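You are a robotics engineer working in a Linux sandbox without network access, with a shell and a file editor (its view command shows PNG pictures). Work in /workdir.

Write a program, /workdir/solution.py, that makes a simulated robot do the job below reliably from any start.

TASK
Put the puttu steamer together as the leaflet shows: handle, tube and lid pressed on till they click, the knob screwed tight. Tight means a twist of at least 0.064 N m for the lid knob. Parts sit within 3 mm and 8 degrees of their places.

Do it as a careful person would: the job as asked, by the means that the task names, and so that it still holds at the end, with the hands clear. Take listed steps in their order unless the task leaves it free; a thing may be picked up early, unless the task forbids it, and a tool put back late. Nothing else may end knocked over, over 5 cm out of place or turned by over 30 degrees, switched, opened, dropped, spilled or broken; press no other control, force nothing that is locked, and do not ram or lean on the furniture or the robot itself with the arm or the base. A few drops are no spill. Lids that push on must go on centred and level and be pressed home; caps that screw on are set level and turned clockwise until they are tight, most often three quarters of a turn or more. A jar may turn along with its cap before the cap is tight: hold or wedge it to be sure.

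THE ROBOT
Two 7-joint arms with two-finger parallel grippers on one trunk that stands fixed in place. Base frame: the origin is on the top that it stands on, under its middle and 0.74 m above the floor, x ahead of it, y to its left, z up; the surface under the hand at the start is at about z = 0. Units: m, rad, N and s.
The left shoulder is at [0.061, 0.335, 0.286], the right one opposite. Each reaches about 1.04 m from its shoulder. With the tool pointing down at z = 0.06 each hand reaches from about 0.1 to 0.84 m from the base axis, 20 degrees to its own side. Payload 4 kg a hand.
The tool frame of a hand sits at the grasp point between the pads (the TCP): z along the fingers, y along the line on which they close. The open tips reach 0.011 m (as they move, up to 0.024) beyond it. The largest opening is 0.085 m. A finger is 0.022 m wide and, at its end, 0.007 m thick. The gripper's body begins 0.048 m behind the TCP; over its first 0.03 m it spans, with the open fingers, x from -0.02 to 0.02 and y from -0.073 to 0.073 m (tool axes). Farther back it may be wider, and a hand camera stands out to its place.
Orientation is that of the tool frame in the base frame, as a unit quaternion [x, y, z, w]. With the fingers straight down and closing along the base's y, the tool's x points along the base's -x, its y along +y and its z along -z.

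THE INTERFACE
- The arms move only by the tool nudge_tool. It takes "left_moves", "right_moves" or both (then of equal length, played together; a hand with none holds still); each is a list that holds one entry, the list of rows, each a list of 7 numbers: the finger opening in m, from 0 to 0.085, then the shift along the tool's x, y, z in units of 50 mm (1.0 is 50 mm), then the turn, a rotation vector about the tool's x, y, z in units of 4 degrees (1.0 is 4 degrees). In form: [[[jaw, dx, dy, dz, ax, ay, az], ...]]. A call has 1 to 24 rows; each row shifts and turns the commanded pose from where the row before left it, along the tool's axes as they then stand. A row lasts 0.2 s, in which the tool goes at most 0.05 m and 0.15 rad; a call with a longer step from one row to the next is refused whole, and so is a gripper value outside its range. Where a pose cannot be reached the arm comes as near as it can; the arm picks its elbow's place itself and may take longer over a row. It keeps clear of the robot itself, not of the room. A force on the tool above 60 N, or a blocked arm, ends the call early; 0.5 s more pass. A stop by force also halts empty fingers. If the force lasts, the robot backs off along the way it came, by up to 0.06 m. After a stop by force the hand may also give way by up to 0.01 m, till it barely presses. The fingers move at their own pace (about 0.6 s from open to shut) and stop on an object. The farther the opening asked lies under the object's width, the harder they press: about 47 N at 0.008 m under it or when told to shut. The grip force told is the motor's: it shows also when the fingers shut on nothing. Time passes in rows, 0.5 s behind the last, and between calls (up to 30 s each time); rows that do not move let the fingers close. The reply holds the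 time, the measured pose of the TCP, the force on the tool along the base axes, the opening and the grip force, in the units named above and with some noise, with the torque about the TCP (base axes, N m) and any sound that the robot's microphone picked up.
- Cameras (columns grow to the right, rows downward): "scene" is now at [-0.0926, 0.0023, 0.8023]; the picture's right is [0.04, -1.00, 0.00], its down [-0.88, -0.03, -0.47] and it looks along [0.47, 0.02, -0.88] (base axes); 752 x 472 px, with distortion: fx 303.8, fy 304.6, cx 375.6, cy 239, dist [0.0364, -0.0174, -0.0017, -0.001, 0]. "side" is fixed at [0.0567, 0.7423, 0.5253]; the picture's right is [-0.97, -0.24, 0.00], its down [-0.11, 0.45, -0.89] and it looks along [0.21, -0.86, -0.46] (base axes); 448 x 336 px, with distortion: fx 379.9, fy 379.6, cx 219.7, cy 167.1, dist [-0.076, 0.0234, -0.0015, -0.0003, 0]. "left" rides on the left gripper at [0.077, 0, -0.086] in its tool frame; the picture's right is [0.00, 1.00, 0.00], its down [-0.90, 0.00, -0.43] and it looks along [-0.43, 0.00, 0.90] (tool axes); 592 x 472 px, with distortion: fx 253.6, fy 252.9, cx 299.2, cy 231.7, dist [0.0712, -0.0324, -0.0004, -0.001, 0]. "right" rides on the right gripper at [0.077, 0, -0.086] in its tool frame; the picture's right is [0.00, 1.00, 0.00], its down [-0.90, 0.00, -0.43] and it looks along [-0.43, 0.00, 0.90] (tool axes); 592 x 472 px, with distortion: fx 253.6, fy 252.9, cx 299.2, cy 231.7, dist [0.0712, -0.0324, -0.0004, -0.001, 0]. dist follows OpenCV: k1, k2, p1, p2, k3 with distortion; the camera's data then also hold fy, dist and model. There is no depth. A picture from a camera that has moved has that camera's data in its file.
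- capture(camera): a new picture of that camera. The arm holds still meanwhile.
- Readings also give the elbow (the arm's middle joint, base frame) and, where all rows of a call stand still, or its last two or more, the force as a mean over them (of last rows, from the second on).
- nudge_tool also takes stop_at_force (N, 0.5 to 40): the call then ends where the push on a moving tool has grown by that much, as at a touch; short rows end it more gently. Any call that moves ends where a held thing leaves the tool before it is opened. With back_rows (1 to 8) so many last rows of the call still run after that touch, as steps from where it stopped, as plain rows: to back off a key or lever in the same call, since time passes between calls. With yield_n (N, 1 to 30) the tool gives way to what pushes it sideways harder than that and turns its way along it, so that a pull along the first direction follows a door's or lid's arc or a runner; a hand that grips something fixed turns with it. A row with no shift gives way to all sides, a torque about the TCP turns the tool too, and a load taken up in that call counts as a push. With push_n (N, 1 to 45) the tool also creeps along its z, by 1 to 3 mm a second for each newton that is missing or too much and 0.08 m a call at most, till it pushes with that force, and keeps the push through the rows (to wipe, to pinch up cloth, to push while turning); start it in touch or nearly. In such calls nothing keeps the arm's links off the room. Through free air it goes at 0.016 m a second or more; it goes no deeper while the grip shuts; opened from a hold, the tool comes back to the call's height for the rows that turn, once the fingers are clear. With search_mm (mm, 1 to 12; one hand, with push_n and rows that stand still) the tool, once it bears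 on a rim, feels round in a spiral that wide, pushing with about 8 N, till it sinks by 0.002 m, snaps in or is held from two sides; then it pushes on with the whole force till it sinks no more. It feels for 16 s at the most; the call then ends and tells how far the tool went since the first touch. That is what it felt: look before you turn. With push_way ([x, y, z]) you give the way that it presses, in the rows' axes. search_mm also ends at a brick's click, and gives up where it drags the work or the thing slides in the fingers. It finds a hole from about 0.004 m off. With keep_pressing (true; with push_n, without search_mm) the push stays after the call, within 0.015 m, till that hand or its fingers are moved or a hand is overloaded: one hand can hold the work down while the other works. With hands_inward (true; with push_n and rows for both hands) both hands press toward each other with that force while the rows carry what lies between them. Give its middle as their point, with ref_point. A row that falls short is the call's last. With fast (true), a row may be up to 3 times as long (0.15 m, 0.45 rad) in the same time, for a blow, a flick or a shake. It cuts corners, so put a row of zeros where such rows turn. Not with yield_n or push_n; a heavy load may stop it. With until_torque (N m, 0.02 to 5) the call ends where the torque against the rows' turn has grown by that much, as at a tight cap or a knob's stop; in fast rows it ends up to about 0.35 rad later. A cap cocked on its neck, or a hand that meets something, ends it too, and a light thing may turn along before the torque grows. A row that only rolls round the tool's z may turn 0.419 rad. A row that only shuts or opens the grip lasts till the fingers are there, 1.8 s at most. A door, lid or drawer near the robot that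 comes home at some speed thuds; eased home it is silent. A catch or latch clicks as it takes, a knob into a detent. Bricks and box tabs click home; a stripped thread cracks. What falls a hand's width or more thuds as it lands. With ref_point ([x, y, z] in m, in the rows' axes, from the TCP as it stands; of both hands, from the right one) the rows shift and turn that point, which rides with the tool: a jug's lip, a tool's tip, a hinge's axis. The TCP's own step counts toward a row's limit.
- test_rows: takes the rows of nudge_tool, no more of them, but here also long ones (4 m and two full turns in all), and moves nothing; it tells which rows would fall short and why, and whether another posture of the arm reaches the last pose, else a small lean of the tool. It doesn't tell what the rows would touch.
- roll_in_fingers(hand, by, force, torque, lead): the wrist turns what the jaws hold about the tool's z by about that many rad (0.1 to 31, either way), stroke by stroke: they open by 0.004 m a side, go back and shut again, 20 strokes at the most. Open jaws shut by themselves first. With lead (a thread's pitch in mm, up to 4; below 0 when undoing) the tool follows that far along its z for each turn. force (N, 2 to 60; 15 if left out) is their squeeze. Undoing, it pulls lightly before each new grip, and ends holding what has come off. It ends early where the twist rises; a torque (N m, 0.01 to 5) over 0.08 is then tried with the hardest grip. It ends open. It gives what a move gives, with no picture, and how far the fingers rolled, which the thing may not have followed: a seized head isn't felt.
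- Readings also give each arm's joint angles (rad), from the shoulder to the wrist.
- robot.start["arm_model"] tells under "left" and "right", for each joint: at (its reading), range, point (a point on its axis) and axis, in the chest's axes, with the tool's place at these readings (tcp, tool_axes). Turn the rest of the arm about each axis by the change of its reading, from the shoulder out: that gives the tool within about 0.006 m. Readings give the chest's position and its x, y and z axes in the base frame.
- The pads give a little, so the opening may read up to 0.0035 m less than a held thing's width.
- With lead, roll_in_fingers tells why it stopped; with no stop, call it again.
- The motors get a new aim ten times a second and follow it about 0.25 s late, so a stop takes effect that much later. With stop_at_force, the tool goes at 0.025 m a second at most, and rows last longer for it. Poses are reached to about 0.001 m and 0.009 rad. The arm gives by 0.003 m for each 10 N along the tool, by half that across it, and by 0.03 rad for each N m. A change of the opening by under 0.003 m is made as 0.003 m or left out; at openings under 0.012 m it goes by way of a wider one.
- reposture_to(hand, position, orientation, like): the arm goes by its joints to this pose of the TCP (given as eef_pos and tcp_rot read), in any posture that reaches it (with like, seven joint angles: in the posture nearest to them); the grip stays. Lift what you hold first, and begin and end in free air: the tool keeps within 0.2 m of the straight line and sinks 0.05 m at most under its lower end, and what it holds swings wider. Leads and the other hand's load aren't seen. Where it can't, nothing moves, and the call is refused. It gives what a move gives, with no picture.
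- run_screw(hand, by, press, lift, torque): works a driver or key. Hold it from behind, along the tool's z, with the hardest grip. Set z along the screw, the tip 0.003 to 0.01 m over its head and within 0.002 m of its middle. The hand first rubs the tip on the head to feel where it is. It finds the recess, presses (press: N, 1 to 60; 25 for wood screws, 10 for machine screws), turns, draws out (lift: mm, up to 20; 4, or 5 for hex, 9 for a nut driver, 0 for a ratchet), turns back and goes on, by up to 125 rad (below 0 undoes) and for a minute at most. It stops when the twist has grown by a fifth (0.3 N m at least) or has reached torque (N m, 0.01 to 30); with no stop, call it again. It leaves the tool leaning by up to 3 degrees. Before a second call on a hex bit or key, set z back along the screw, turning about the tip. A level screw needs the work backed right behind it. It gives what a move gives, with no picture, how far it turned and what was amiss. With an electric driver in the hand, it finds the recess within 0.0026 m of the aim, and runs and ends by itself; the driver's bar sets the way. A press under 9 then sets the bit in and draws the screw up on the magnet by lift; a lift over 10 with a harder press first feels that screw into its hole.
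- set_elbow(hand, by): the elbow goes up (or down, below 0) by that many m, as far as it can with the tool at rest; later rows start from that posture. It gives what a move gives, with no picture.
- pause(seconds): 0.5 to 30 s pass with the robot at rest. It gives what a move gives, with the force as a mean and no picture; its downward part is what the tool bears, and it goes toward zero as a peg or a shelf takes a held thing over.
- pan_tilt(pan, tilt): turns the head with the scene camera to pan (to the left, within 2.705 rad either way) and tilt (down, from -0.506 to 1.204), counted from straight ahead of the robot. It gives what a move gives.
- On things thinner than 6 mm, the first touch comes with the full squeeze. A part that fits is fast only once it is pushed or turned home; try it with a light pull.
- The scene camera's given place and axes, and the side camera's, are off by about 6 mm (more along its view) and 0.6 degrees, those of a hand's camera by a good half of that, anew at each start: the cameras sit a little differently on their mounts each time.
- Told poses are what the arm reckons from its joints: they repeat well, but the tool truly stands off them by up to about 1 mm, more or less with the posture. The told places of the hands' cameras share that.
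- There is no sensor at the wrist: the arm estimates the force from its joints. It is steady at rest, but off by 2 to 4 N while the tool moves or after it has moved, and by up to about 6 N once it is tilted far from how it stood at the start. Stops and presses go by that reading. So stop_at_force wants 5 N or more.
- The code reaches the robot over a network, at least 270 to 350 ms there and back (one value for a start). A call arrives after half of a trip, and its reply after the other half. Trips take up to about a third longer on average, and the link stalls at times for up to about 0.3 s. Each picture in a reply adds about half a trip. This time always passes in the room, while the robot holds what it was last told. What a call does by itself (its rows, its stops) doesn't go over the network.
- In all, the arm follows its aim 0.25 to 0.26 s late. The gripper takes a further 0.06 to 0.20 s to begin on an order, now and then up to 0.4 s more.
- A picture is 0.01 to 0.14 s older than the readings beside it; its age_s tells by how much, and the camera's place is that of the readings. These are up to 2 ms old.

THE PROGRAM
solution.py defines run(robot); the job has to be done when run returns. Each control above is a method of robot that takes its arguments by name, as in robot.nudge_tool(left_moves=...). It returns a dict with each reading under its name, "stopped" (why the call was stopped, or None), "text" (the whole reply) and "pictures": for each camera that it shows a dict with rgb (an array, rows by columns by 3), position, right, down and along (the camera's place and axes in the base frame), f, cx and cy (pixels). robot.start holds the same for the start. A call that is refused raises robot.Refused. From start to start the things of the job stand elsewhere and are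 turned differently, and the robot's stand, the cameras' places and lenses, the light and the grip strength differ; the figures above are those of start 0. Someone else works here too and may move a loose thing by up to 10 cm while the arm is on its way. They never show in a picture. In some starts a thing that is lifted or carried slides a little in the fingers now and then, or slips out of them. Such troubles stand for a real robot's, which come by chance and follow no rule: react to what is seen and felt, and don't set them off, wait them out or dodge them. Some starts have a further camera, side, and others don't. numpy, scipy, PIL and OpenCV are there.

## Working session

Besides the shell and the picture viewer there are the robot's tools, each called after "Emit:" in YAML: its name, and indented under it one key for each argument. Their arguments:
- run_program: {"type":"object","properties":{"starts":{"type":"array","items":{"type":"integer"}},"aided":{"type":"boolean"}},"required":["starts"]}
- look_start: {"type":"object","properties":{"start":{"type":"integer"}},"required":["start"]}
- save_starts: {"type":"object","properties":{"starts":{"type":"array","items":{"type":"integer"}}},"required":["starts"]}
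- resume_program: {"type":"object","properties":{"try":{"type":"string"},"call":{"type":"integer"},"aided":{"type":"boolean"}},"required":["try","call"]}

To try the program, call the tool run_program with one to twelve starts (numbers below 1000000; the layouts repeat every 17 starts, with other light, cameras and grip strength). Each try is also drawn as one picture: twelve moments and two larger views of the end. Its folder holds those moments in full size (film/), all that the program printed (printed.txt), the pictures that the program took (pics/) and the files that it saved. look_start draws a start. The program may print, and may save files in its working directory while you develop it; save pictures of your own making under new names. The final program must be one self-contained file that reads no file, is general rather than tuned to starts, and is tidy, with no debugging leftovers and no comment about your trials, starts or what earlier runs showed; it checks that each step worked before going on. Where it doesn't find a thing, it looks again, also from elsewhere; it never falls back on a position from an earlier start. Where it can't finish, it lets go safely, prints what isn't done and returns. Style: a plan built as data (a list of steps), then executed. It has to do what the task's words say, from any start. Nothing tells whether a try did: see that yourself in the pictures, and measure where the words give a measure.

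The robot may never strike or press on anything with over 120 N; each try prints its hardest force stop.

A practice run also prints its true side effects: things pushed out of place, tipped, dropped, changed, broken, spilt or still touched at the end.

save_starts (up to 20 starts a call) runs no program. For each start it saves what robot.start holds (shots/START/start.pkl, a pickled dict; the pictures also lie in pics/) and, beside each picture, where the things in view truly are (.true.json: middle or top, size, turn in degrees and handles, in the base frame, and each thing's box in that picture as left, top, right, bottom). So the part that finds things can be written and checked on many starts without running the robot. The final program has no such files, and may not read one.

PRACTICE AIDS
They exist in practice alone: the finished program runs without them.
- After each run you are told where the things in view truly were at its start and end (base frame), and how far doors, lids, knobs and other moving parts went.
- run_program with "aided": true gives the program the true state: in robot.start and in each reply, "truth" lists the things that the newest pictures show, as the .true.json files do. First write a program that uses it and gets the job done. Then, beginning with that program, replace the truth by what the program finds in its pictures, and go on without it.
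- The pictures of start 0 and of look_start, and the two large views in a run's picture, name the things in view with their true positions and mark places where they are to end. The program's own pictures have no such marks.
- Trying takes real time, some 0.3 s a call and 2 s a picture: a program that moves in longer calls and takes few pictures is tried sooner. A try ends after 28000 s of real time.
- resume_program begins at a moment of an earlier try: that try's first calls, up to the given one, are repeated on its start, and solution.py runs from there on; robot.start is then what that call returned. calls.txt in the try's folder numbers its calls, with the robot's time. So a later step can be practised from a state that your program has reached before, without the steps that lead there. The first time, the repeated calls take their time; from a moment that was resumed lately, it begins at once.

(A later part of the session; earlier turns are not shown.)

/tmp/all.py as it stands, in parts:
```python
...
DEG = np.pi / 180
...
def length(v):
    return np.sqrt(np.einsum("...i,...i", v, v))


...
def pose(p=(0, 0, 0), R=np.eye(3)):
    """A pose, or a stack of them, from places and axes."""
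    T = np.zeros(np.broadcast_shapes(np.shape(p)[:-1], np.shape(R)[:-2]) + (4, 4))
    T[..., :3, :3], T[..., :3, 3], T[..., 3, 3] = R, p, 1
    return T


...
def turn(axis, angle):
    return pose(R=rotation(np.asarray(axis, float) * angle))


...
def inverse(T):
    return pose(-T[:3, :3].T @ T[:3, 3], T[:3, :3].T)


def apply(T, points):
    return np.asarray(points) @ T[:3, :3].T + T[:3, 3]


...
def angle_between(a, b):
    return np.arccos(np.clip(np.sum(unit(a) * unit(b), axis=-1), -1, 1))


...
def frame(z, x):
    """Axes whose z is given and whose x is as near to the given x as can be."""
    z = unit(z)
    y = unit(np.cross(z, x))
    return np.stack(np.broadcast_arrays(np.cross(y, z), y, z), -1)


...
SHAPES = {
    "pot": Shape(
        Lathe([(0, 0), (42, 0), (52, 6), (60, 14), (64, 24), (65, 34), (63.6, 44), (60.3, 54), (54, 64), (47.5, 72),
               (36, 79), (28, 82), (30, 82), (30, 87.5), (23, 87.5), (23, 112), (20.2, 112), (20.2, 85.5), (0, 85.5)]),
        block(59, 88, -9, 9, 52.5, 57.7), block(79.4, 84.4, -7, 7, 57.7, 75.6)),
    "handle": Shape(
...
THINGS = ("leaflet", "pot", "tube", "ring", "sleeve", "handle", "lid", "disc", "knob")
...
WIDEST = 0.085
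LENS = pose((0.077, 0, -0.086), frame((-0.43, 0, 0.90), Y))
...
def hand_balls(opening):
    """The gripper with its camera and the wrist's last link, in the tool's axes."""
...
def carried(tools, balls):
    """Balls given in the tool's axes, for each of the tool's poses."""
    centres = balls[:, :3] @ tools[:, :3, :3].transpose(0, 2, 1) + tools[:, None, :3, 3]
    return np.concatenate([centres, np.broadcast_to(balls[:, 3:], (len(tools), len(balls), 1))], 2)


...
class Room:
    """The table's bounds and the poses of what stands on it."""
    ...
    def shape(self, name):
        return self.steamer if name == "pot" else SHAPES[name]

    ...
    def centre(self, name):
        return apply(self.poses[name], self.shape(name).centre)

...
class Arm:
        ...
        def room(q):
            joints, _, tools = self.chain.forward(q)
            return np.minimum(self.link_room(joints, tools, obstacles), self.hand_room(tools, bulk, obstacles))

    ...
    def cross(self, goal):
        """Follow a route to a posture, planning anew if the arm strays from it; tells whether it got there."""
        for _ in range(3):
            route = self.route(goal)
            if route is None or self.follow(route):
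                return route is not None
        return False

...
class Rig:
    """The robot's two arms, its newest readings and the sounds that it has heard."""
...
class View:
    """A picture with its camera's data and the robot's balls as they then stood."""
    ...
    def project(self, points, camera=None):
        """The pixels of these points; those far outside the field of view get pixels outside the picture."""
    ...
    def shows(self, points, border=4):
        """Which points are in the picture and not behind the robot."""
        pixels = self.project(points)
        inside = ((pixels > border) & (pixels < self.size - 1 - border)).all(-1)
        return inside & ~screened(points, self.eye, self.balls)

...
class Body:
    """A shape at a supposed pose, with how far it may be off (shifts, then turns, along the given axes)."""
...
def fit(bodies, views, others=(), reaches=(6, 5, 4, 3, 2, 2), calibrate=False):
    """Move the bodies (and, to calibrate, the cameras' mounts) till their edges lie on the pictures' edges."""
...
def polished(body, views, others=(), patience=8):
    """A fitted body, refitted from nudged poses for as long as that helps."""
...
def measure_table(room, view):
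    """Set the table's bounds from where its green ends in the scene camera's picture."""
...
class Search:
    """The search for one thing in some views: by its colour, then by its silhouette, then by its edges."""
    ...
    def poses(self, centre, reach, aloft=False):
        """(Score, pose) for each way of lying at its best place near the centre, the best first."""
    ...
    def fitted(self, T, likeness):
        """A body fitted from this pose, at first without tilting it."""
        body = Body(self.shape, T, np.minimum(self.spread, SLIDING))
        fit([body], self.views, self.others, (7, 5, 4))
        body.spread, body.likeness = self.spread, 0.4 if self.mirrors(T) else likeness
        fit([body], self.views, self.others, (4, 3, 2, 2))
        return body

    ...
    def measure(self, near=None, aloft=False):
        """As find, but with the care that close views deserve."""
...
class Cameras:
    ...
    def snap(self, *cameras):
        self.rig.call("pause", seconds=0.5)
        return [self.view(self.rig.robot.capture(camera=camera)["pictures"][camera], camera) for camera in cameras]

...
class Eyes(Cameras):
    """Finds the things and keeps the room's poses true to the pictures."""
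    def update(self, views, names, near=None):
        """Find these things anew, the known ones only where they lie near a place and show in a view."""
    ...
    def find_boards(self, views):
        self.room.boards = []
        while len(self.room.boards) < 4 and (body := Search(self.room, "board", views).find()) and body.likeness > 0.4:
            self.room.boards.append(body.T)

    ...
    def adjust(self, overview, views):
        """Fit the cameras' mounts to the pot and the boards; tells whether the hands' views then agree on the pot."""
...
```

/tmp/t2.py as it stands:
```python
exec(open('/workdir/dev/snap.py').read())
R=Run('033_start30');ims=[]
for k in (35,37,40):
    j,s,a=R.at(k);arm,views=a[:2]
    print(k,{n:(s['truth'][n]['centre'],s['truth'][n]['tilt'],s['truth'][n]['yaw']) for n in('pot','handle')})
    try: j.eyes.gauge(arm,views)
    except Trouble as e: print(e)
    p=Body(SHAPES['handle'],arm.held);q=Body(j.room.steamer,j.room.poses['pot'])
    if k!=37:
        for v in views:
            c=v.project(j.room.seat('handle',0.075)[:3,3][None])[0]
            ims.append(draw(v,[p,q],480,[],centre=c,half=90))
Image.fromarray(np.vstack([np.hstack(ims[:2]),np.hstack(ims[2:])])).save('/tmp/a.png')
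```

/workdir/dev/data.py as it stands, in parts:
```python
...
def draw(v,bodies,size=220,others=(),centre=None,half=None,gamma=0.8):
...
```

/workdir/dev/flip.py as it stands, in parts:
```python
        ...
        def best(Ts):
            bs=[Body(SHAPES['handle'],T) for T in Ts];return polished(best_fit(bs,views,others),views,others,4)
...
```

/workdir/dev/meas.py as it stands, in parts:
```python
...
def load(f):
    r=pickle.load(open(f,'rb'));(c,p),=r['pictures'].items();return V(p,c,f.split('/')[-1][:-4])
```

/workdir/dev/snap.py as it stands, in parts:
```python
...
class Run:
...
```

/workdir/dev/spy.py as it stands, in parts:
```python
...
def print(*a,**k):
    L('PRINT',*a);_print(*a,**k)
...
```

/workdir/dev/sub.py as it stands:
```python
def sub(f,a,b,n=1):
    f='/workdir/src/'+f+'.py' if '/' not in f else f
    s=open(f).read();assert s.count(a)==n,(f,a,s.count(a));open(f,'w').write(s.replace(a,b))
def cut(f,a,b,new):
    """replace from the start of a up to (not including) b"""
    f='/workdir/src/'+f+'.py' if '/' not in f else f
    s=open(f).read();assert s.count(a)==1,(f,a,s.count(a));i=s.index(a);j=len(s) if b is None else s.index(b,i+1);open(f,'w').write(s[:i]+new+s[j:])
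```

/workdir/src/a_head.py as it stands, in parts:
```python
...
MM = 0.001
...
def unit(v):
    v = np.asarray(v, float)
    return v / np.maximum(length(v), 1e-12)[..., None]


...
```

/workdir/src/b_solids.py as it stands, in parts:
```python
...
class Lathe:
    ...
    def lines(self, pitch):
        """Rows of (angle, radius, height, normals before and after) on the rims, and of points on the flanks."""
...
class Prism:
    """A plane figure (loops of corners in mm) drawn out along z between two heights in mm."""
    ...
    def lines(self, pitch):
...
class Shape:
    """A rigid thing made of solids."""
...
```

```bash
cd /workdir; cat > dev/plain.py <<'E'
"""Views of an unaided run, from its pictures:  P=Plain(folder); P.calibrate(); P.view('099_right')"""
exec(open('/workdir/dev/data.py').read())
from PIL import Image
import os
class Plain:
    def __init__(P,folder):
        P.folder=f'/workdir/runs/{folder}';n=int(folder.split('start')[-1])
        P.start=pickle.load(open(f'/workdir/shots/{n%17}/start.pkl','rb'))
        P.room=Room();P.rig=Rig(types.SimpleNamespace(start=P.start),P.room);P.eyes=Eyes(P.rig)
        P.names=sorted((f.split('/')[-1][:-4] for f in glob.glob(P.folder+'/pics/*.png')),key=lambda s:int(s.split('_')[0]))
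    def view(P,name,opening=WIDEST):
        if isinstance(name,int): name=next(s for s in P.names if int(s.split('_')[0])==name)
        d=json.load(open(f'{P.folder}/pics/{name}.json'));d['rgb']=rgb=np.array(Image.open(f'{P.folder}/pics/{name}.png').convert('RGB'))
        c=name.split('_')[1];told=pose(d['position'],frame(d['along'],d['right']));fixed=P.rig.fixed;balls=fixed[fixed[:,2]<0.4]
        if c!='scene': balls=np.vstack([balls,carried((told@inverse(LENS))[None],hand_balls(opening))[0]])
        v=View(d,c,told,P.eyes.mounts,balls);v.rgb=rgb;v.name=name;return v
    def calibrate(P):
        cache=P.folder+'/cal.pkl';room=P.room
        if not os.path.exists(cache):
            k=next(i for i,s in enumerate(P.names) if i>12 and 'scene' in s and all('scene' not in t for t in P.names[i-8:i]))
            over=[P.view(P.names[k])];views=[P.view(s) for s in P.names[k-8:k]]
            measure_table(room,over[0]);P.eyes.update(over,('leaflet','pot','tube'));P.eyes.find_boards(over)
            ok=P.eyes.adjust(over,views);P.eyes.update(over+views,[n for n in THINGS if n!='pot'])
            pickle.dump((ok,k,P.eyes.mounts,room.poses,room.boards,(room.back,room.right,room.left)),open(cache,'wb'))
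        P.ok,P.k,m,room.poses,room.boards,(room.back,room.right,room.left)=pickle.load(open(cache,'rb'));P.eyes.mounts.update(m)
        return P
E
cat > /tmp/t.py <<'E'
exec(open('/workdir/dev/plain.py').read())
P=Plain('041_start73').calibrate();print(P.ok,{k:(T[:3,3]*1e3).round() for k,T in P.room.poses.items()})
vs=[P.view(99,.07),P.view(104,.07)];S=Search(P.room,'handle',vs);b=S.measure(P.room.centre('handle'))
print(b.evidence,b.lead,b.support,b.T)
mid=pose(S.shape.points.mean(0));ims=[]
for roll in (0,90,180,270):
    t=polished(S.fitted(b.T@mid@turn(X,roll*DEG)@inverse(mid),1),vs,S.others,8);print(roll,t.evidence,t.support,t.T[:3,2],t.centre*1e3)
    if roll in(0,180): ims+=[draw(v,[t],450) for v in vs]
Image.fromarray(np.hstack(ims)).save('/tmp/m.png')
E
export OMP_NUM_THREADS=1 OPENBLAS_NUM_THREADS=1; time python /tmp/t.py
```

```text
True {'leaflet': array([466.,  16.,  -0.]), 'pot': array([191., 112.,   0.]), 'tube': array([349., 376.,  42.]), 'ring': array([358., 242.,   9.]), 'sleeve': array([ 349., -214.,    9.]), 'handle': array([ 171., -260.,   19.]), 'lid': array([ 263., -266.,    6.]), 'disc': array([169., 408.,  10.]), 'knob': array([ 345., -106.,   16.])}
317.0054482253514 19.28813679094071 0.5248723213131391 [[-0.38  0.93 -0.04  0.18]
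 [ 0.93  0.38 -0.01 -0.25]
 [ 0.01 -0.04 -1.    0.03]
 [ 0.    0.    0.    1.  ]]
0 316.66175972021256 0.5245640316694729 [-0.04 -0.01 -1.  ] [ 165.44 -209.65   20.38]
90 123.74554615082371 0.39102682784169285 [-0.86 -0.41  0.29] [ 158.91 -210.64   16.79]
180 411.3369379054068 0.5892759493804395 [0.04 0.02 1.  ] [ 165.03 -209.56   21.08]
270 199.26138054552024 0.4434864737402995 [ 0.94  0.34 -0.06] [ 168.13 -208.18   19.12]
real	1m27.690s
user	0m59.156s
sys	0m0.208s
```

View /tmp/m.png

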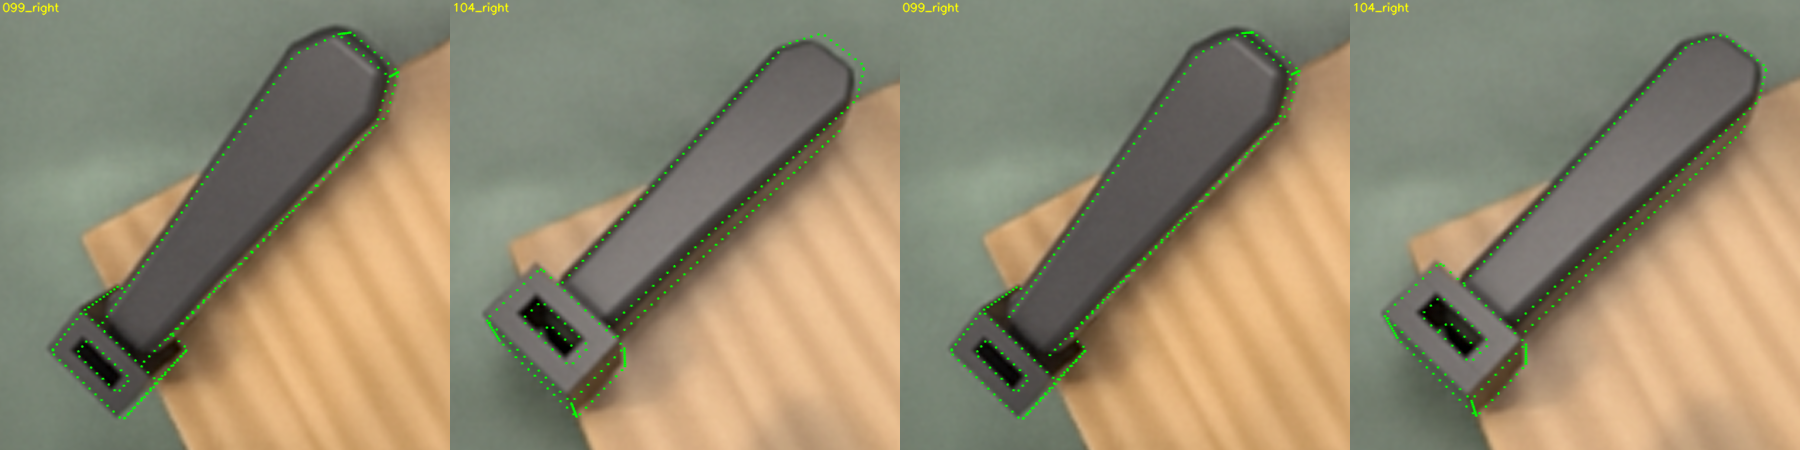

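```bash
cd /workdir; export OMP_NUM_THREADS=1 OPENBLAS_NUM_THREADS=1; python - <<'E'
import json,glob
for n in range(17):
    for f in glob.glob(f'/workdir/shots/{n}/pics/*scene*.true.json'):
        d=json.load(open(f)); d=d if isinstance(d,list) else d.get('things',d)
        for t in d:
            if t['name']=='pot handle': print(n,{k:t[k] for k in t if k in('centre','tilt','yaw')})
E
cat /tmp/cal2.txt /tmp/cal2b.txt; cat src/b_solids.py | sed -n 1,205p
```

```text
0 {'centre': [0.21, -0.313, 0.021], 'yaw': -178.0, 'tilt': 0}
1 {'centre': [0.291, -0.426, 0.021], 'yaw': 70.0, 'tilt': 0}
2 {'centre': [0.269, -0.454, 0.021], 'yaw': 82.0, 'tilt': 0}
3 {'centre': [0.38, -0.266, 0.021], 'yaw': 92.0, 'tilt': 0}
4 {'centre': [0.194, -0.392, 0.02], 'yaw': -33.0, 'tilt': 10}
5 {'centre': [0.164, -0.21, 0.021], 'yaw': 113.0, 'tilt': 0}
6 {'centre': [0.211, -0.323, 0.021], 'yaw': -120.0, 'tilt': 0}
7 {'centre': [0.278, -0.13, 0.02], 'yaw': 120.0, 'tilt': 11}
8 {'centre': [0.304, -0.241, 0.021], 'yaw': -143.0, 'tilt': 0}
9 {'centre': [0.284, -0.184, 0.021], 'yaw': 172.0, 'tilt': 0}
10 {'centre': [0.22, -0.247, 0.021], 'yaw': 77.0, 'tilt': 0}
11 {'centre': [0.256, -0.271, 0.021], 'yaw': 38.0, 'tilt': 0}
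12 {'centre': [0.171, -0.211, 0.021], 'yaw': -73.0, 'tilt': 0}
13 {'centre': [0.262, -0.309, 0.021], 'yaw': 1.0, 'tilt': 0}
14 {'centre': [0.174, -0.087, 0.021], 'yaw': 19.0, 'tilt': 0}
15 {'centre': [0.3, -0.331, 0.021], 'yaw': -96.0, 'tilt': 0}
16 {'centre': [0.19, -0.161, 0.019], 'yaw': -146.0, 'tilt': 10}
037_start54 False  e0 [27. 11.] e [ 0.  -0.1] yaw-0.2 scene7 boards 2 hands 16.6mm 2.01deg cpu41
037_start55 True resurvey e0 [ 22. -11.] e [ 0.1 -0.7] yaw0.0 scene9 boards 2 hands 0.2mm 0.04deg cpu39
037_start57 True resurvey e0 [-24.  26.] e [ 0.4 -0.4] yaw-0.3 scene4 boards 2 hands 0.3mm 0.08deg cpu43
037_start58 False resurvey e0 [ 7. 16.] e [-10.4  11.5] yaw137.0 scene24 boards 2 hands 16.1mm 1.25deg cpu48
037_start68 True  e0 [ 3. 29.] e [-0.1  0.4] yaw-0.4 scene2 boards 2 hands 0.3mm 0.03deg cpu39
040_start36 True resurvey e0 [38.  6.] e [0.7 0.4] yaw-0.3 scene5 boards 2 hands 0.3mm 0.04deg cpu41
040_start39 False resurvey e0 [33. -1.] e [16.   7.1] yaw146.3 scene21 boards 2 hands 22.4mm 2.90deg cpu44
042_start70 True resurvey e0 [30.  5.] e [0.5 0.4] yaw-0.3 scene2 boards 2 hands 0.3mm 0.09deg cpu44


# ---------------------------------------------------------------- solids

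class Outline:
    """A plane figure (loops of corners, in m, solid on their left) with its signed distance."""

    RIM = 25 * MM

    def __init__(self, *loops):
        self.loops = [np.asarray(loop, float) for loop in loops]
        corners = np.vstack(self.loops)
        self.low, self.high = corners.min(0) - self.RIM, corners.max(0) + self.RIM
        self.cell = max(0.2 * MM, np.sqrt(np.prod(self.high - self.low)) / 500)
        solid = np.zeros(np.ceil((self.high - self.low) / self.cell).astype(int)[::-1] + 2, np.uint8)
        cv2.fillPoly(solid, [np.round((loop - self.low) / self.cell * 16).astype(np.int32)
                             for loop in self.loops], 1, shift=4)
        outside, inside = (cv2.distanceTransform(m, cv2.DIST_L2, cv2.DIST_MASK_PRECISE)
                           for m in (1 - solid, solid))
        self.table = np.where(solid, 1 - inside, outside) * self.cell

    def distance(self, q):
        near = np.clip(q, self.low, self.high)
        cell = ((near - self.low) / self.cell + 0.5).astype(int)
        d, beyond = self.table[cell[..., 1], cell[..., 0]], length(q - near)
        return np.where(beyond > 0, np.sqrt(d * d + beyond * (beyond + 2 * self.RIM)), d)


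def outward(a, b):
    d = unit(b - a)
    return np.stack([d[..., 1], -d[..., 0]], -1)


def spaced(a, b, pitch):
    count = int(np.ceil(length(b - a) / pitch))
    return a + np.outer((np.arange(count) + 0.5) / count, b - a)


class Lathe:
    """A solid of revolution about z, from the (radius, height) corners of its section in mm."""

    def __init__(self, section):
        self.a = np.array(section, float) * MM
        self.b = np.roll(self.a, -1, 0)
        self.outline = Outline(np.where(self.a[:, :1] > 0, self.a, self.a - [5 * MM, 0]))

    def distance(self, p):
        return self.outline.distance(np.stack([np.hypot(p[..., 0], p[..., 1]), p[..., 2]], -1))

    @functools.cache
    def lines(self, pitch):
        """Rows of (angle, radius, height, normals before and after) on the rims, and of points on the flanks."""
        rims, flanks = [], []
        normals = outward(self.a, self.b)
        for a, b, before, n in zip(self.a, self.b, np.roll(normals, 1, 0), normals):
            if a[0] > 0:
                angles = np.linspace(0, 2 * np.pi, max(12, int(2 * np.pi * a[0] / pitch)), endpoint=False)
                rims += [(angle, *a, *before, *n) for angle in angles]
            if min(a[0], b[0]) > 0 and n[0] > 0.1:
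                flanks += [(*p, *n) for p in spaced(a, b, pitch)]
        return np.array(rims).T, np.array(flanks).T

    def edges(self, eye, pitch):
        """Points, directions and outward normals of the sharp rims, and of the outline seen from eye."""
        (angle, r, z, ar, az, br, bz), (fr, fz, nr, nz) = self.lines(pitch)
        out = eye[0] * np.cos(angle) + eye[1] * np.sin(angle) - r
        grazed = (ar * out + az * (eye[2] - z)) * (br * out + bz * (eye[2] - z)) < 0
        keep = grazed | (ar * br + az * bz < np.cos(35 * DEG))
        found = [self.ring(angle[keep], r[keep], z[keep], unit(np.c_[ar + br, az + bz][keep]).T)]
        c = (nr * fr - nz * (eye[2] - fz)) / (nr * max(np.hypot(*eye[:2]), 1e-6))
        ok = abs(c) < 0.98
        for side in (-1, 1):
            angle = np.arctan2(eye[1], eye[0]) + side * np.arccos(c[ok])
            found.append(self.ring(angle, fr[ok], fz[ok], (nr[ok], nz[ok]), (-nz[ok], nr[ok])))
        return [np.vstack(column) for column in zip(*found)]

    @staticmethod
    def ring(angle, r, z, normal=(0, 0), way=None):
        c, s, one = np.cos(angle), np.sin(angle), np.ones_like(angle)
        along = (-s, c, 0 * one) if way is None else (way[0] * c, way[0] * s, way[1] * one)
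        return [np.column_stack(v) for v in
                ((r * c, r * s, z * one), along, (normal[0] * c, normal[0] * s, normal[1] * one))]

    def skin(self, pitch):
        section = np.vstack([self.a] + [spaced(a, b, pitch) for a, b in zip(self.a, self.b) if a[0] + b[0] > 0])
        return np.vstack([self.ring(np.linspace(0, 2 * np.pi, 1 + int(2 * np.pi * r / pitch), False), r, z)[0]
                          for r, z in section])

    def pieces(self, pitch):
        """Sets of points whose hulls together hold the solid."""
        points = self.skin(pitch)
        cuts = np.linspace(points[:, 2].min(), points[:, 2].max(), 2 + len(self.a) // 5)
        return [points[(points[:, 2] > a - pitch) & (points[:, 2] < b + pitch)] for a, b in itertools.pairwise(cuts)]


class Prism:
    """A plane figure (loops of corners in mm) drawn out along z between two heights in mm."""

    def __init__(self, loops, low, high):
        self.outline = Outline(*(np.array(loop, float) * MM for loop in loops))
        self.low, self.high = low * MM, high * MM

    def distance(self, p):
        flat = self.outline.distance(p[..., :2])
        tall = np.maximum(self.low - p[..., 2], p[..., 2] - self.high)
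        return np.minimum(np.maximum(flat, tall), 0) + np.hypot(np.maximum(flat, 0), np.maximum(tall, 0))

    @functools.cache
    def lines(self, pitch):
        found = []
        for loop in self.outline.loops:
            for before, a, b in zip(np.roll(loop, 1, 0), loop, np.roll(loop, -1, 0)):
                n, m = np.r_[outward(a, b), 0], np.r_[outward(before, a), 0]
                lines = [(np.r_[a, self.low], np.r_[b, self.low], n - Z),
                         (np.r_[a, self.high], np.r_[b, self.high], n + Z)]
                if np.cross(m, n)[2] > 0.5:
                    lines.append((np.r_[a, self.low], np.r_[a, self.high], n + m))
                found += [(p, unit(q1 - q0), unit(normal))
                          for q0, q1, normal in lines for p in spaced(q0, q1, pitch)]
        return list(np.array(found).transpose(1, 0, 2))

    def edges(self, eye, pitch):
        return self.lines(pitch)

    def skin(self, pitch):
        corners = np.vstack(self.outline.loops)
        spans = zip(np.r_[corners.min(0), self.low], np.r_[corners.max(0), self.high])
        grid = np.stack(np.meshgrid(*(np.linspace(a, b, 2 + int((b - a) / pitch)) for a, b in spans)), -1)
        grid = grid.reshape(-1, 3)
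        return np.vstack([grid[abs(self.distance(grid) + pitch / 2) < pitch / 2 + self.outline.cell],
                          self.lines(pitch)[0]])

    def pieces(self, pitch):
        return [np.vstack([self.lines(pitch)[0], *([(*p, self.low), (*p, self.high)] for p in self.outline.loops[0])])]


def rectangle(x0, x1, y0, y1):
    return [(x0, y0), (x1, y0), (x1, y1), (x0, y1)]


def block(x0, x1, y0, y1, z0, z1):
    return Prism([rectangle(x0, x1, y0, y1)], z0, z1)


class Moved:
    """A solid at a pose."""

    def __init__(self, solid, T):
        self.solid, self.T, self.back = solid, T, inverse(T)

    def distance(self, p):
        return self.solid.distance(apply(self.back, p))

    def edges(self, eye, pitch):
        points, ways, normals = self.solid.edges(apply(self.back, eye), pitch)
        return apply(self.T, points), ways @ self.T[:3, :3].T, normals @ self.T[:3, :3].T

    def skin(self, pitch):
        return apply(self.T, self.solid.skin(pitch))

    def pieces(self, pitch):
        return [apply(self.T, piece) for piece in self.solid.pieces(pitch)]


class Shape:
    """A rigid thing made of solids."""

    def __init__(self, *solids, pitch=4 * MM):
        self.solids, self.skins = solids, {}
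        self.points = self.skin(pitch)
        self.corners = [piece for s in solids for piece in s.pieces(2 * pitch)]
        self.centre = (self.points.min(0) + self.points.max(0)) / 2
        self.radius = length(self.points - self.centre).max() + MM

    def distance(self, p):
        return np.min([s.distance(p) for s in self.solids], 0)

    def edges(self, eye, pitch):
        return [np.vstack(column) for column in zip(*(s.edges(eye, pitch) for s in self.solids))]

    def skin(self, pitch):
        if pitch not in self.skins:
            self.skins[pitch] = np.vstack([s.skin(pitch) for s in self.solids])
        return self.skins[pitch]

    def pieces(self, pitch):
        return self.corners

    def hides(self, points, eye):
        """Which points have some of this shape between them and the eye (all in its own axes)."""
        way = unit(eye - points)
        mid = np.sum((self.centre - points) * way, 1)
        room = self.radius ** 2 - np.sum((self.centre - points) ** 2, 1) + mid ** 2
        half = np.sqrt(np.maximum(room, 0))
        t, end = np.maximum(mid - half, 0), np.minimum(mid + half, length(eye - points))
        hidden = np.zeros(len(points), bool)
        live = np.flatnonzero((room > 0) & (t < end))
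        for step in range(40):
            if not len(live):
                break
            d = self.distance(points[live] + way[live] * t[live, None])
            hidden[live] = d <= 0
            t[live] += np.maximum(d, (0.6 + 0.1 * step) * MM)
            live = live[(d > 0) & (t[live] < end[live])]
        return hidden
```

```bash
cd /workdir; export OMP_NUM_THREADS=1 OPENBLAS_NUM_THREADS=1; grep -h "mounts" runs/0[34]*/log.txt | python -c "
import sys,re,numpy as np
np.set_printoptions(precision=2,suppress=True,linewidth=200)
A=np.array([[float(x) for x in re.findall(r'-?\d+\.\d*',l.split('mounts')[1])] for l in sys.stdin]).reshape(-1,3,6)
A=np.unique(A.round(0).reshape(len(A),-1),axis=0,return_index=True)[1].tolist() and A
print(len(A));print('sd');print(A.std(0));print('max');print(abs(A).max(0));print('mean');print(A.mean(0))"; cat /tmp/cal2.txt /tmp/cal2b.txt | cut -c1-130
```

```text
49
sd
[[2.14 1.65 5.57 0.38 0.3  0.35]
 [2.47 2.1  3.58 0.29 0.2  0.21]
 [1.76 2.32 4.42 0.18 0.19 0.19]]
max
[[ 5.3  3.7 10.8  0.9  0.6  0.9]
 [ 6.2  4.5  9.7  0.6  0.4  0.4]
 [ 4.3  5.7  9.7  0.4  0.6  0.4]]
mean
[[ 0.58  0.76 -2.8  -0.09  0.03 -0.08]
 [ 0.18  0.39 -0.96 -0.02  0.07  0.  ]
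 [-0.21  0.34 -2.97  0.    0.09 -0.02]]
037_start54 False  e0 [27. 11.] e [ 0.  -0.1] yaw-0.2 scene7 boards 2 hands 16.6mm 2.01deg cpu41
037_start55 True resurvey e0 [ 22. -11.] e [ 0.1 -0.7] yaw0.0 scene9 boards 2 hands 0.2mm 0.04deg cpu39
037_start57 True resurvey e0 [-24.  26.] e [ 0.4 -0.4] yaw-0.3 scene4 boards 2 hands 0.3mm 0.08deg cpu43
037_start58 False resurvey e0 [ 7. 16.] e [-10.4  11.5] yaw137.0 scene24 boards 2 hands 16.1mm 1.25deg cpu48
037_start68 True  e0 [ 3. 29.] e [-0.1  0.4] yaw-0.4 scene2 boards 2 hands 0.3mm 0.03deg cpu39
040_start36 True resurvey e0 [38.  6.] e [0.7 0.4] yaw-0.3 scene5 boards 2 hands 0.3mm 0.04deg cpu41
040_start39 False resurvey e0 [33. -1.] e [16.   7.1] yaw146.3 scene21 boards 2 hands 22.4mm 2.90deg cpu44
042_start70 True resurvey e0 [30.  5.] e [0.5 0.4] yaw-0.3 scene2 boards 2 hands 0.3mm 0.09deg cpu44
```

```bash
cd /workdir; export OMP_NUM_THREADS=1 OPENBLAS_NUM_THREADS=1; pkill -f caltest; (python dev/caltest.py 1 037_start54 037_start55 037_start57 037_start58 037_start61 037_start63 037_start64 037_start68 040_start36 040_start39 042_start70 042_start72 042_start73 042_start74 042_start76 > /tmp/cal1.txt 2>&1 &) ; grep -h "meas.*handle" runs/03[5-9]*/log.txt runs/04*/log.txt | cut -c1-150 | head -70
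```

```text
108  220  meas #34 handle 2 -> handle s0.52 w0.49 l0.43 ev112 lead10 @[ 209.4 -313.3   21.2] e[-0.6 -0.3  0.2] tilt 0.3/0.0
 53  131  meas #20 handle 1 -> handle s0.60 w0.60 l0.59 ev207 lead53 @[ 379.2 -266.    20.9] e[-0.8 -0.  -0.1] tilt 5.0/0.0
 56  137  meas #21 handle 2 -> handle s0.55 w0.55 l0.66 ev348 lead89 @[ 379.2 -266.1   21. ] e[-0.8 -0.1 -0. ] tilt 2.0/0.0
 75  173  meas #23 handle 1 -> handle s0.69 w0.69 l1.00 ev267 lead134 @[ 193.  -392.2   19.8] e[-1.  -0.2 -0.2] tilt 10.5/10.0
 81  188  meas #24 handle 2 -> handle s0.54 w0.40 l1.00 ev335 lead117 @[ 193.3 -391.9   20. ] e[-0.7  0.1 -0. ] tilt 10.2/10.0
 65  140  meas #23 handle 1 -> handle s0.64 w0.64 l0.53 ev217 lead18 @[ 211.5 -323.8   14.9] e[ 0.5 -0.8 -6.1] tilt 178.5/0.0
 69  149  meas #24 handle 2 -> handle s0.59 w0.57 l0.57 ev390 lead13 @[ 211.9 -323.    19.9] e[ 0.9  0.  -1.1] tilt 1.9/0.0
 61  142  meas #20 handle 1 -> handle s0.59 w0.59 l0.48 ev200 lead67 @[ 278.9 -130.3   20.5] e[ 0.9 -0.3  0.5] tilt 8.8/11.0
 64  148  meas #21 handle 2 -> handle s0.56 w0.55 l1.00 ev346 lead87 @[ 279.6 -129.7   21.1] e[1.6 0.3 1.1] tilt 9.0/11.0
 92  201   meas #29 handle 2 -> handle s0.21 w0.19 l0.16 ev-140 lead26 @[294.2  45.  100.5] e[39.2 66.  89.5] tilt 8.3/0.0
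100  217  meas #31 handle 1 -> handle s0.69 w0.69 l0.51 ev258 lead18 @[255.8 -22.2  10.2] e[ 0.8 -1.2 -0.8] tilt 5.4/0.0
103  223  meas #32 handle 2 -> handle s0.56 w0.47 l0.59 ev348 lead35 @[255.9 -21.9  11. ] e[ 0.9 -0.9 -0. ] tilt 3.9/0.0
127  304  meas #32 handle 1 -> handle s0.59 w0.59 l0.47 ev198 lead36 @[ 220.2 -247.    21.3] e[ 0.2 -0.   0.3] tilt 7.4/0.0
131  312  meas #33 handle 2 -> handle s0.55 w0.47 l1.00 ev289 lead56 @[ 219.8 -247.2   20.9] e[-0.2 -0.2 -0.1] tilt 7.5/0.0
 57  136  meas #20 handle 1 -> handle s0.63 w0.63 l1.00 ev208 lead29 @[ 171.  -210.7   17. ] e[ 0.   0.3 -4. ] tilt 174.7/0.0
 60  143  meas #21 handle 2 -> handle s0.64 w0.56 l0.62 ev432 lead119 @[ 170.1 -210.4   20.7] e[-0.9  0.6 -0.3] tilt 1.1/0.0
 85  194   meas #30 handle 2 -> None
 93  211  meas #32 handle 1 -> handle s0.64 w0.64 l0.43 ev221 lead23 @[ 161.  -182.2   16.1] e[ 1.  -0.2 -3.9] tilt 13.2/10.0
 97  219  meas #33 handle 2 -> handle s0.56 w0.54 l0.53 ev352 lead7 @[ 160.1 -181.8   14.5] e[ 0.1  0.2 -5.5] tilt 166.8/10.0
101  228  meas #34 handle 3 -> handle s0.58 w0.55 l0.56 ev562 lead114 @[ 160.6 -180.6   20.6] e[0.6 1.4 0.6] tilt 10.4/10.0
 64  154  meas #20 handle 1 -> handle s0.65 w0.65 l0.55 ev202 lead19 @[ 260.  -308.6   21. ] e[-2.   0.4  0. ] tilt 178.8/0.0
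 68  162  meas #21 handle 2 -> handle s0.68 w0.61 l0.64 ev471 lead87 @[ 261.2 -308.8   22.2] e[-0.8  0.2  1.2] tilt 1.4/0.0
 56  134  meas #20 handle 1 -> handle s0.70 w0.70 l0.52 ev262 lead43 @[ 210.3 -312.7   21.7] e[0.3 0.3 0.7] tilt 2.4/0.0
 59  140  meas #21 handle 2 -> handle s0.66 w0.59 l1.00 ev407 lead113 @[ 210.4 -312.8   21.5] e[0.4 0.2 0.5] tilt 1.7/0.0
243  453  meas #51 handle 2 -> handle s0.56 w0.45 l0.57 ev240 lead112 @[ 208.2 -313.6   21.3] e[-1.8 -0.6  0.3] tilt 0.3/0.0
129  253  meas #35 handle 2 -> handle s0.56 w0.48 l0.51 ev239 lead48 @[ 209.1 -311.5   21. ] e[-0.9  1.5  0. ] tilt 0.2/0.0
212  385  meas #48 handle 2 -> handle s0.63 w0.55 l0.54 ev383 lead165 @[ 209.2 -312.8   21. ] e[-0.8  0.2 -0. ] tilt 1.3/0.0
139  278  meas #37 handle 2 -> handle s0.53 w0.45 l0.61 ev262 lead124 @[ 269.8 -456.2   21. ] e[ 0.8 -2.2  0. ] tilt 0.4/0.0
249  461  meas #52 handle 2 -> handle s0.51 w0.45 l0.51 ev109 lead8 @[ 268.5 -456.3   21.4] e[-0.5 -2.3  0.4] tilt 1.3/0.0
138  286  meas #37 handle 2 -> handle s0.61 w0.56 l0.61 ev345 lead110 @[ 163.1 -209.7   20.7] e[-0.9  0.3 -0.3] tilt 0.3/0.0
135  276  meas #36 handle 2 -> handle s0.45 w0.39 l1.00 ev163 lead59 @[ 192.9 -392.5   20.5] e[-1.1 -0.5  0.5] tilt 8.4/10.0
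242  449  meas #52 handle 2 -> handle s0.55 w0.53 l1.00 ev158 lead65 @[ 193.  -393.6   20.1] e[-1.  -1.6  0.1] tilt 7.7/10.0
140  285  meas #37 handle 2 -> handle s0.52 w0.45 l0.47 ev100 lead6 @[ 260.3 -306.7   15.6] e[-1.7  2.3 -5.4] tilt 173.6/0.0
242  453  meas #52 handle 2 -> handle s0.50 w0.49 l0.61 ev204 lead13 @[ 261.  -309.9   22.5] e[-1.  -0.9  1.5] tilt 2.3/0.0
 76  176  meas #23 handle 1 -> handle s0.68 w0.68 l0.53 ev268 lead114 @[ 269.4 -454.9   21.4] e[ 0.4 -0.9  0.4] tilt 3.9/0.0
 79  183  meas #24 handle 2 -> handle s0.57 w0.50 l1.00 ev365 lead96 @[ 268.7 -455.1   20.8] e[-0.3 -1.1 -0.2] tilt 1.7/0.0
 73  165  meas #23 handle 1 -> handle s0.58 w0.58 l0.43 ev199 lead14 @[ 193.3 -389.5   13.3] e[-0.7  2.5 -6.7] tilt 10.8/10.0
 76  171  meas #24 handle 2 -> handle s0.54 w0.52 l1.00 ev277 lead103 @[ 193.4 -393.    18. ] e[-0.6 -1.  -2. ] tilt 7.9/10.0
 77  187  meas #23 handle 1 -> handle s0.56 w0.56 l0.61 ev199 lead9 @[ 164.7 -209.2   23.7] e[0.7 0.8 2.7] tilt 176.0/0.0
 81  195  meas #24 handle 2 -> handle s0.54 w0.51 l0.61 ev349 lead65 @[ 165.3 -209.6   20.9] e[ 1.3  0.4 -0.1] tilt 1.7/0.0
109  254   meas #31 handle 2 -> None
118  272  meas #33 handle 1 -> handle s0.55 w0.55 l0.61 ev177 lead3 @[ 310.7 -135.3   21.6] e[ 0.7 -0.3  0.6] tilt 3.1/0.0
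121  279  meas #34 handle 2 -> handle s0.57 w0.52 l0.65 ev337 lead50 @[ 309.6 -135.6   21.8] e[-0.4 -0.6  0.8] tilt 3.4/0.0
 74  179  meas #23 handle 1 -> handle s0.62 w0.62 l0.50 ev215 lead6 @[ 212.2 -323.2   20.4] e[ 1.2 -0.2 -0.6] tilt 3.5/0.0
 78  188  meas #24 handle 2 -> handle s0.61 w0.60 l0.54 ev422 lead67 @[ 212.2 -323.3   20.5] e[ 1.2 -0.3 -0.5] tilt 3.1/0.0
```

```bash
cd /workdir; export OMP_NUM_THREADS=1 OPENBLAS_NUM_THREADS=1; cat > /tmp/t.py <<'E'
exec(open('/workdir/dev/snap.py').read())
# closest side views of the mounted handle
out=[]
for f in ('037_start54','037_start55','037_start57','037_start58','037_start61','037_start63','037_start64','037_start68'):
    R=Run(f)
    for i,d in enumerate(R.views):
        s=[s for s in R.snaps if s['n']>=d['n']]
        if not s or d['camera']=='scene': continue
        s=s[0]
        if 'handle' not in s['mounted'] or 'ring' not in s['mounted'] or s['n']-d['n']>3: continue
        T=s['poses']['pot']@s['mounted']['handle'];cam=d['told']@s['mounts'][d['camera']];e=apply(inverse(T),cam[:3,3]);c=apply(T,np.array([0.05,0,0.008]))
        if angle_between(c-cam[:3,3],cam[:3,2])<32*DEG: out.append((length(c-cam[:3,3]),f,i,T,s['mounts'],e))
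out.sort(key=lambda o:o[0]);pickle.dump(out,open('/tmp/hv.pkl','wb'));print(len(out));ims=[]
for d,f,i,T,m,e in out:
    v=Run(f).view(i,m);b=Body(SHAPES['handle'],T)
    if v.shows(apply(T,SHAPES['handle'].points)).mean()<0.9: continue
    print(f,i,round(d,3),e*1e3);uv=v.project(apply(T,SHAPES['handle'].points));ims.append(draw(v,[],600,centre=(uv.min(0)+uv.max(0))/2,half=max(np.ptp(uv,axis=0))/2+8,gamma=0.55))
    if len(ims)==6: break
Image.fromarray(np.vstack([np.hstack(ims[:3]),np.hstack(ims[3:])])).save('/tmp/m.png')
E
python /tmp/t.py; grep -A12 "pot handle" shots/0/pics/000_scene.true.json | tr -d ' \n' | cut -c1-1200 | grep -o '{"name":"pothandle[^}]*}'
```

```text
245
037_start57 66 0.231 [154.62 -32.94 210.77]
037_start61 63 0.241 [ 102.45 -121.57  208.78]
037_start57 49 0.244 [-55.88 -77.73 213.48]
037_start54 50 0.246 [-99.67  73.55 188.7 ]
037_start58 65 0.248 [-104.05   76.26  186.29]
037_start61 83 0.251 [ 101.6  -122.85  221.15]
```

View /tmp/m.png

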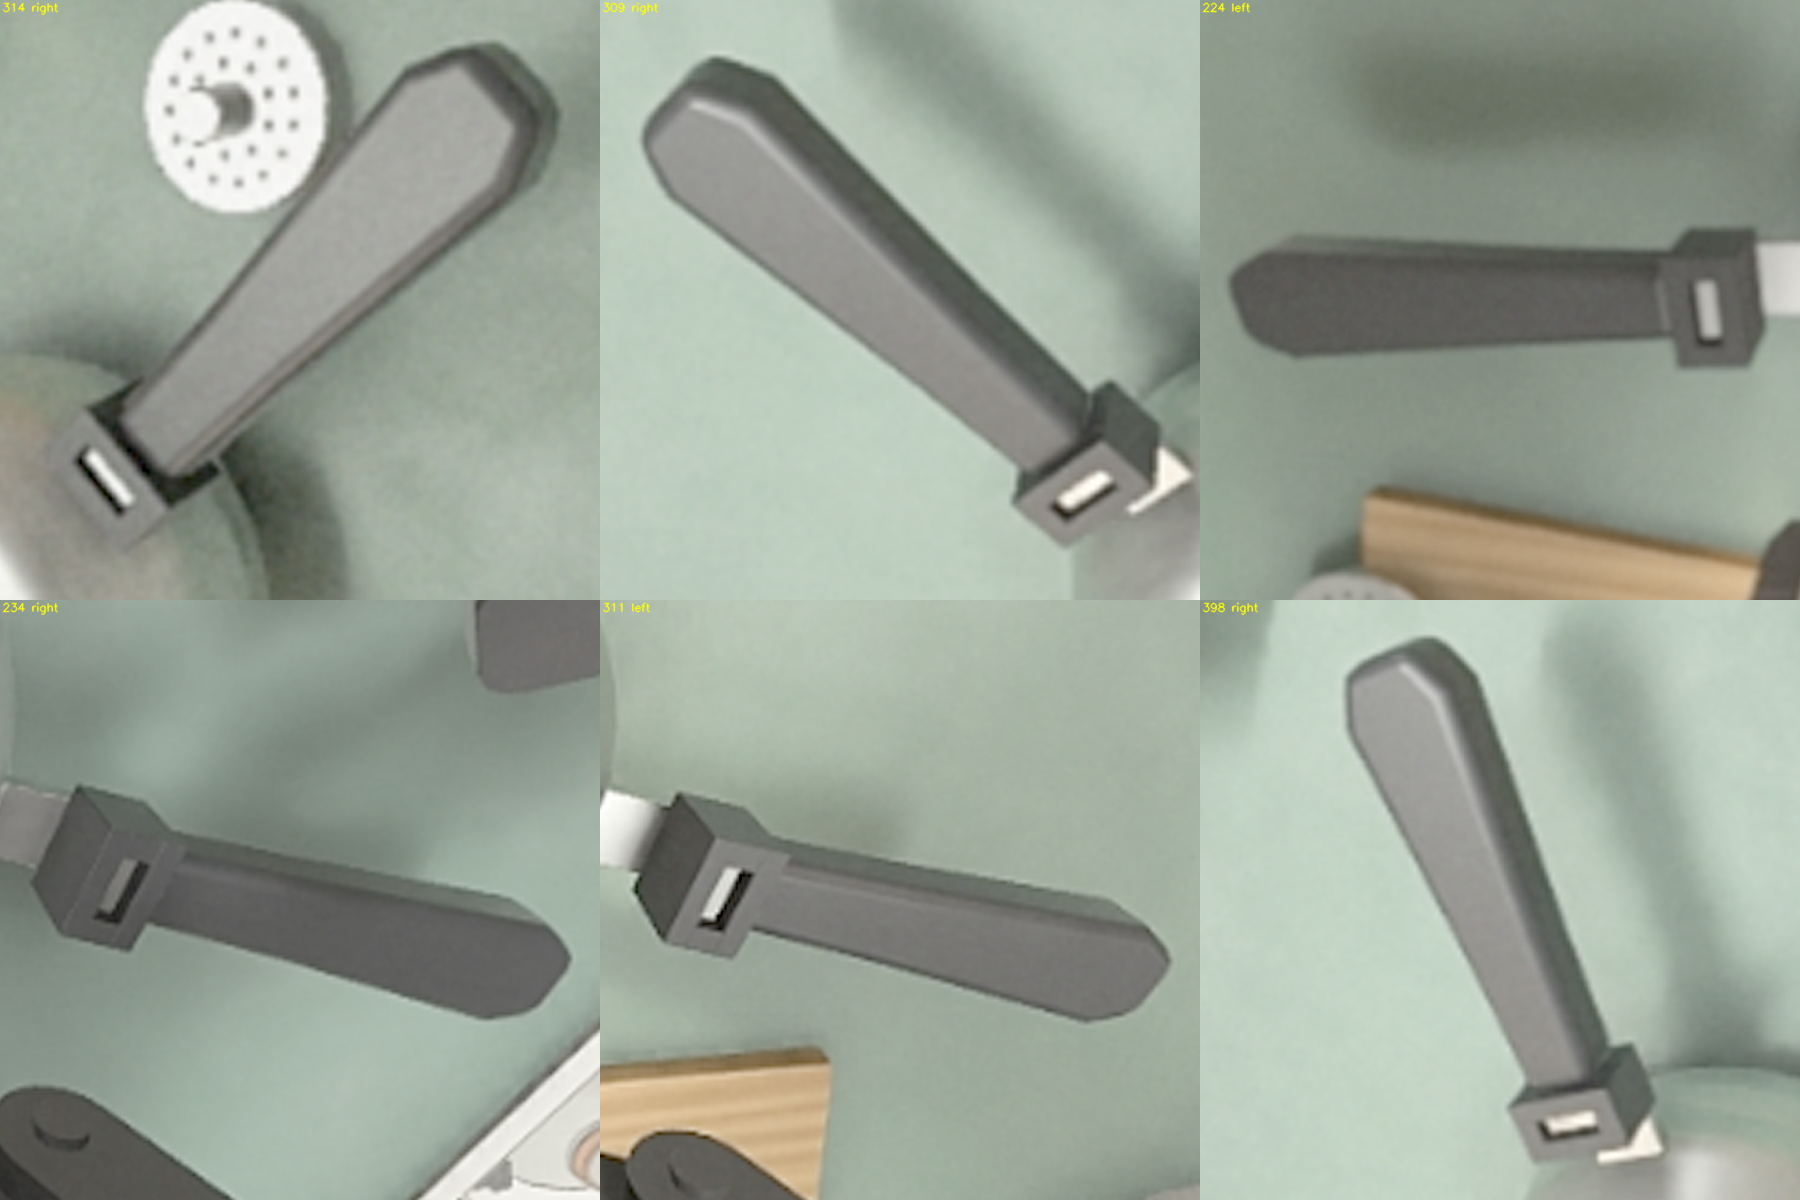

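```bash
cd /workdir; export OMP_NUM_THREADS=1 OPENBLAS_NUM_THREADS=1; cp -r src /tmp/src_before_round; PYTHONPATH=dev python - <<'E'
from sub import *
sub('src/b_solids.py','''def rectangle(x0, x1, y0, y1):''','''class Rounded:
    """A prism grown by a radius in mm, so that it shows no edges but its outline."""

    def __init__(self, core, radius):
        self.core, self.radius = core, radius * MM

    def distance(self, p):
        return self.core.distance(p) - self.radius

    def edges(self, eye, pitch):
        points, ways, normals = self.core.lines(pitch)
        out = unit(np.cross(ways, eye - points))
        facing = np.sum(out * normals, 1)
        out, keep = out * np.sign(facing)[:, None], abs(facing) > np.cos(45 * DEG)
        return (points + self.radius * out)[keep], ways[keep], out[keep]

    def grown(self, points):
        slopes = [self.distance(points + MM * axis) - self.distance(points - MM * axis) for axis in np.eye(3)]
        return points + self.radius * unit(np.column_stack(slopes))

    def skin(self, pitch):
        return self.grown(self.core.skin(pitch))

    def pieces(self, pitch):
        return [self.grown(piece) for piece in self.core.pieces(pitch)]


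def rectangle(x0, x1, y0, y1):''')
E
grep -n "def unit" -A3 src/a_head.py
cat > /tmp/t.py <<'E'
exec(open('/workdir/dev/snap.py').read())
out=pickle.load(open('/tmp/hv.pkl','rb'));runs={};data=[]
for d,f,i,T,m,e in out:
    R=runs.setdefault(f,None) or Run(f);runs[f]=R;v=R.view(i,m)
    if v.shows(apply(T,SHAPES['handle'].points)).mean()<0.8 or d>0.33: continue
    data.append((v,T,[(SHAPES['pot'],T@inverse(pose((0.082,0,0.058))))]))
data=data[::max(1,len(data)//45)];print(len(data))
def make(p):
    x0,w0,x1,w1,x2,w2,lo,hi,r,bh,bx,by=p
    return Shape(Prism([rectangle(-bx,bx,-by,by), rectangle(-2.9, 2.9, -7.4, 7.4)[::-1]],0,bh),Rounded(Prism([[(x0+r,-w0+r),(x1,-w1+r),(x2-r,-w2),(x2-r,w2),(x1,w1-r),(x0+r,w0-r)]],lo+r,hi-r),r),pitch=8*MM)
def score(shape):
    s=[]
    for v,T,o in data:
        b=Body(shape,T,np.array([.5*MM,.5*MM,.3*MM,.3*DEG,.3*DEG,.4*DEG]));fit([b],[v],o,(3,2,2));s.append((b.support,b.evidence))
    return np.mean(s,0)
t=time.time();print('old',score(SHAPES['handle']),time.time()-t)
p=np.array([8,7.8,92,12,102,5.5,0,17,2.5,21.6,8,13.]);best=score(make(p));print(best)
for step in (.8,.4,.2):
  for k in range(len(p)):
    for sg in (1,-1):
        moved=False
        while True:
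            q=p.copy();q[k]+=sg*step*(2 if k in(0,2) else 1);s=score(make(q))
            if s[0]>best[0]+0.0005: p,best,moved=q,s,True
            else: break
        if moved: break
  print(step,p,best.round(3).tolist(),flush=True)
E
time python /tmp/t.py
```

```text
31:def unit(v):
32-    v = np.asarray(v, float)
33-    return v / np.maximum(length(v), 1e-12)[..., None]
34-
82
old [  0.55 121.51] 0.7139725685119629
[  0.59 115.51]
0.8 [ -1.6   7.8  93.6  12.  102.    5.5   0.   17.    2.5  21.6   8.   13. ] [0.623, 127.798]
0.4 [ -2.4   7.8  93.6  12.4 102.    5.5   0.4  17.    2.5  21.6   8.   13. ] [0.645, 135.931]
0.2 [ -2.4   7.8  93.2  12.4 102.    5.5   0.6  17.    2.5  21.6   7.8  13. ] [0.651, 138.261]
real	0m48.172s
user	0m46.480s
sys	0m0.678s
```

```bash
cd /workdir; export OMP_NUM_THREADS=1 OPENBLAS_NUM_THREADS=1; python - <<'E'
s=open('/tmp/t.py').read()
s=s[:s.index("t=time.time();print('old'")]+'''
p=np.array([4,8.1,93.2,12.4,102,5.5,0.6,17,2.5,21.6,7.8,13.]);best=score(make(p));print(best);rng=np.random.default_rng(1)
sd=np.array([0,.3,.6,.25,.3,.6,.3,.25,.4,.2,.15,.15])
for it in range(260):
    q=p+rng.normal(0,sd)*(rng.random(12)<0.35);s=score(make(q))
    if s[0]>best[0]: p,best=q,s
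    if it%65==64: print(p,best.round(3).tolist(),flush=True)
'''
open('/tmp/t2.py','w').write(s)
E
time python /tmp/t2.py; cat /tmp/cal1.txt | cut -c1-130
```

```text
82
[  0.65 137.85]
[  4.     8.1   93.2   12.4  102.     5.5    0.6   17.     2.4   21.6    7.87  13.  ] [0.651, 137.818]
[  4.     8.1   93.2   12.49 102.     5.5    0.6   16.78   2.4   21.6    7.87  13.  ] [0.652, 137.992]
[  4.     8.1   93.31  12.49 102.     5.5    0.6   16.78   2.4   21.6    7.87  12.89] [0.653, 138.573]
[  4.     8.1   93.34  12.49 102.     5.5    0.6   16.78   2.4   21.48   7.87  12.92] [0.654, 138.753]
037_start54 True  e0 [16.  7.] e [ 0.2 -0.1] yaw-0.1 scene2 boards 2 hands 0.2mm 0.05deg cpu39
037_start55 True  e0 [ 7. -3.] e [ 0.  -0.7] yaw-0.0 scene2 boards 2 hands 0.0mm 0.02deg cpu38
037_start57 True  e0 [-1. -4.] e [ 0.4 -0.4] yaw-0.3 scene2 boards 2 hands 0.2mm 0.05deg cpu37
037_start58 False  e0 [4. 5.] e [-0.7  2.7] yaw-0.6 scene4 boards 2 hands 3.8mm 0.26deg cpu39
037_start61 True  e0 [50. 16.] e [0.1 0.1] yaw-0.1 scene1 boards 2 hands 0.2mm 0.02deg cpu36
037_start63 True  e0 [8. 5.] e [-0.1 -0.1] yaw-0.3 scene1 boards 2 hands 0.1mm 0.04deg cpu38
real	2m11.479s
user	2m9.449s
sys	0m0.781s
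```

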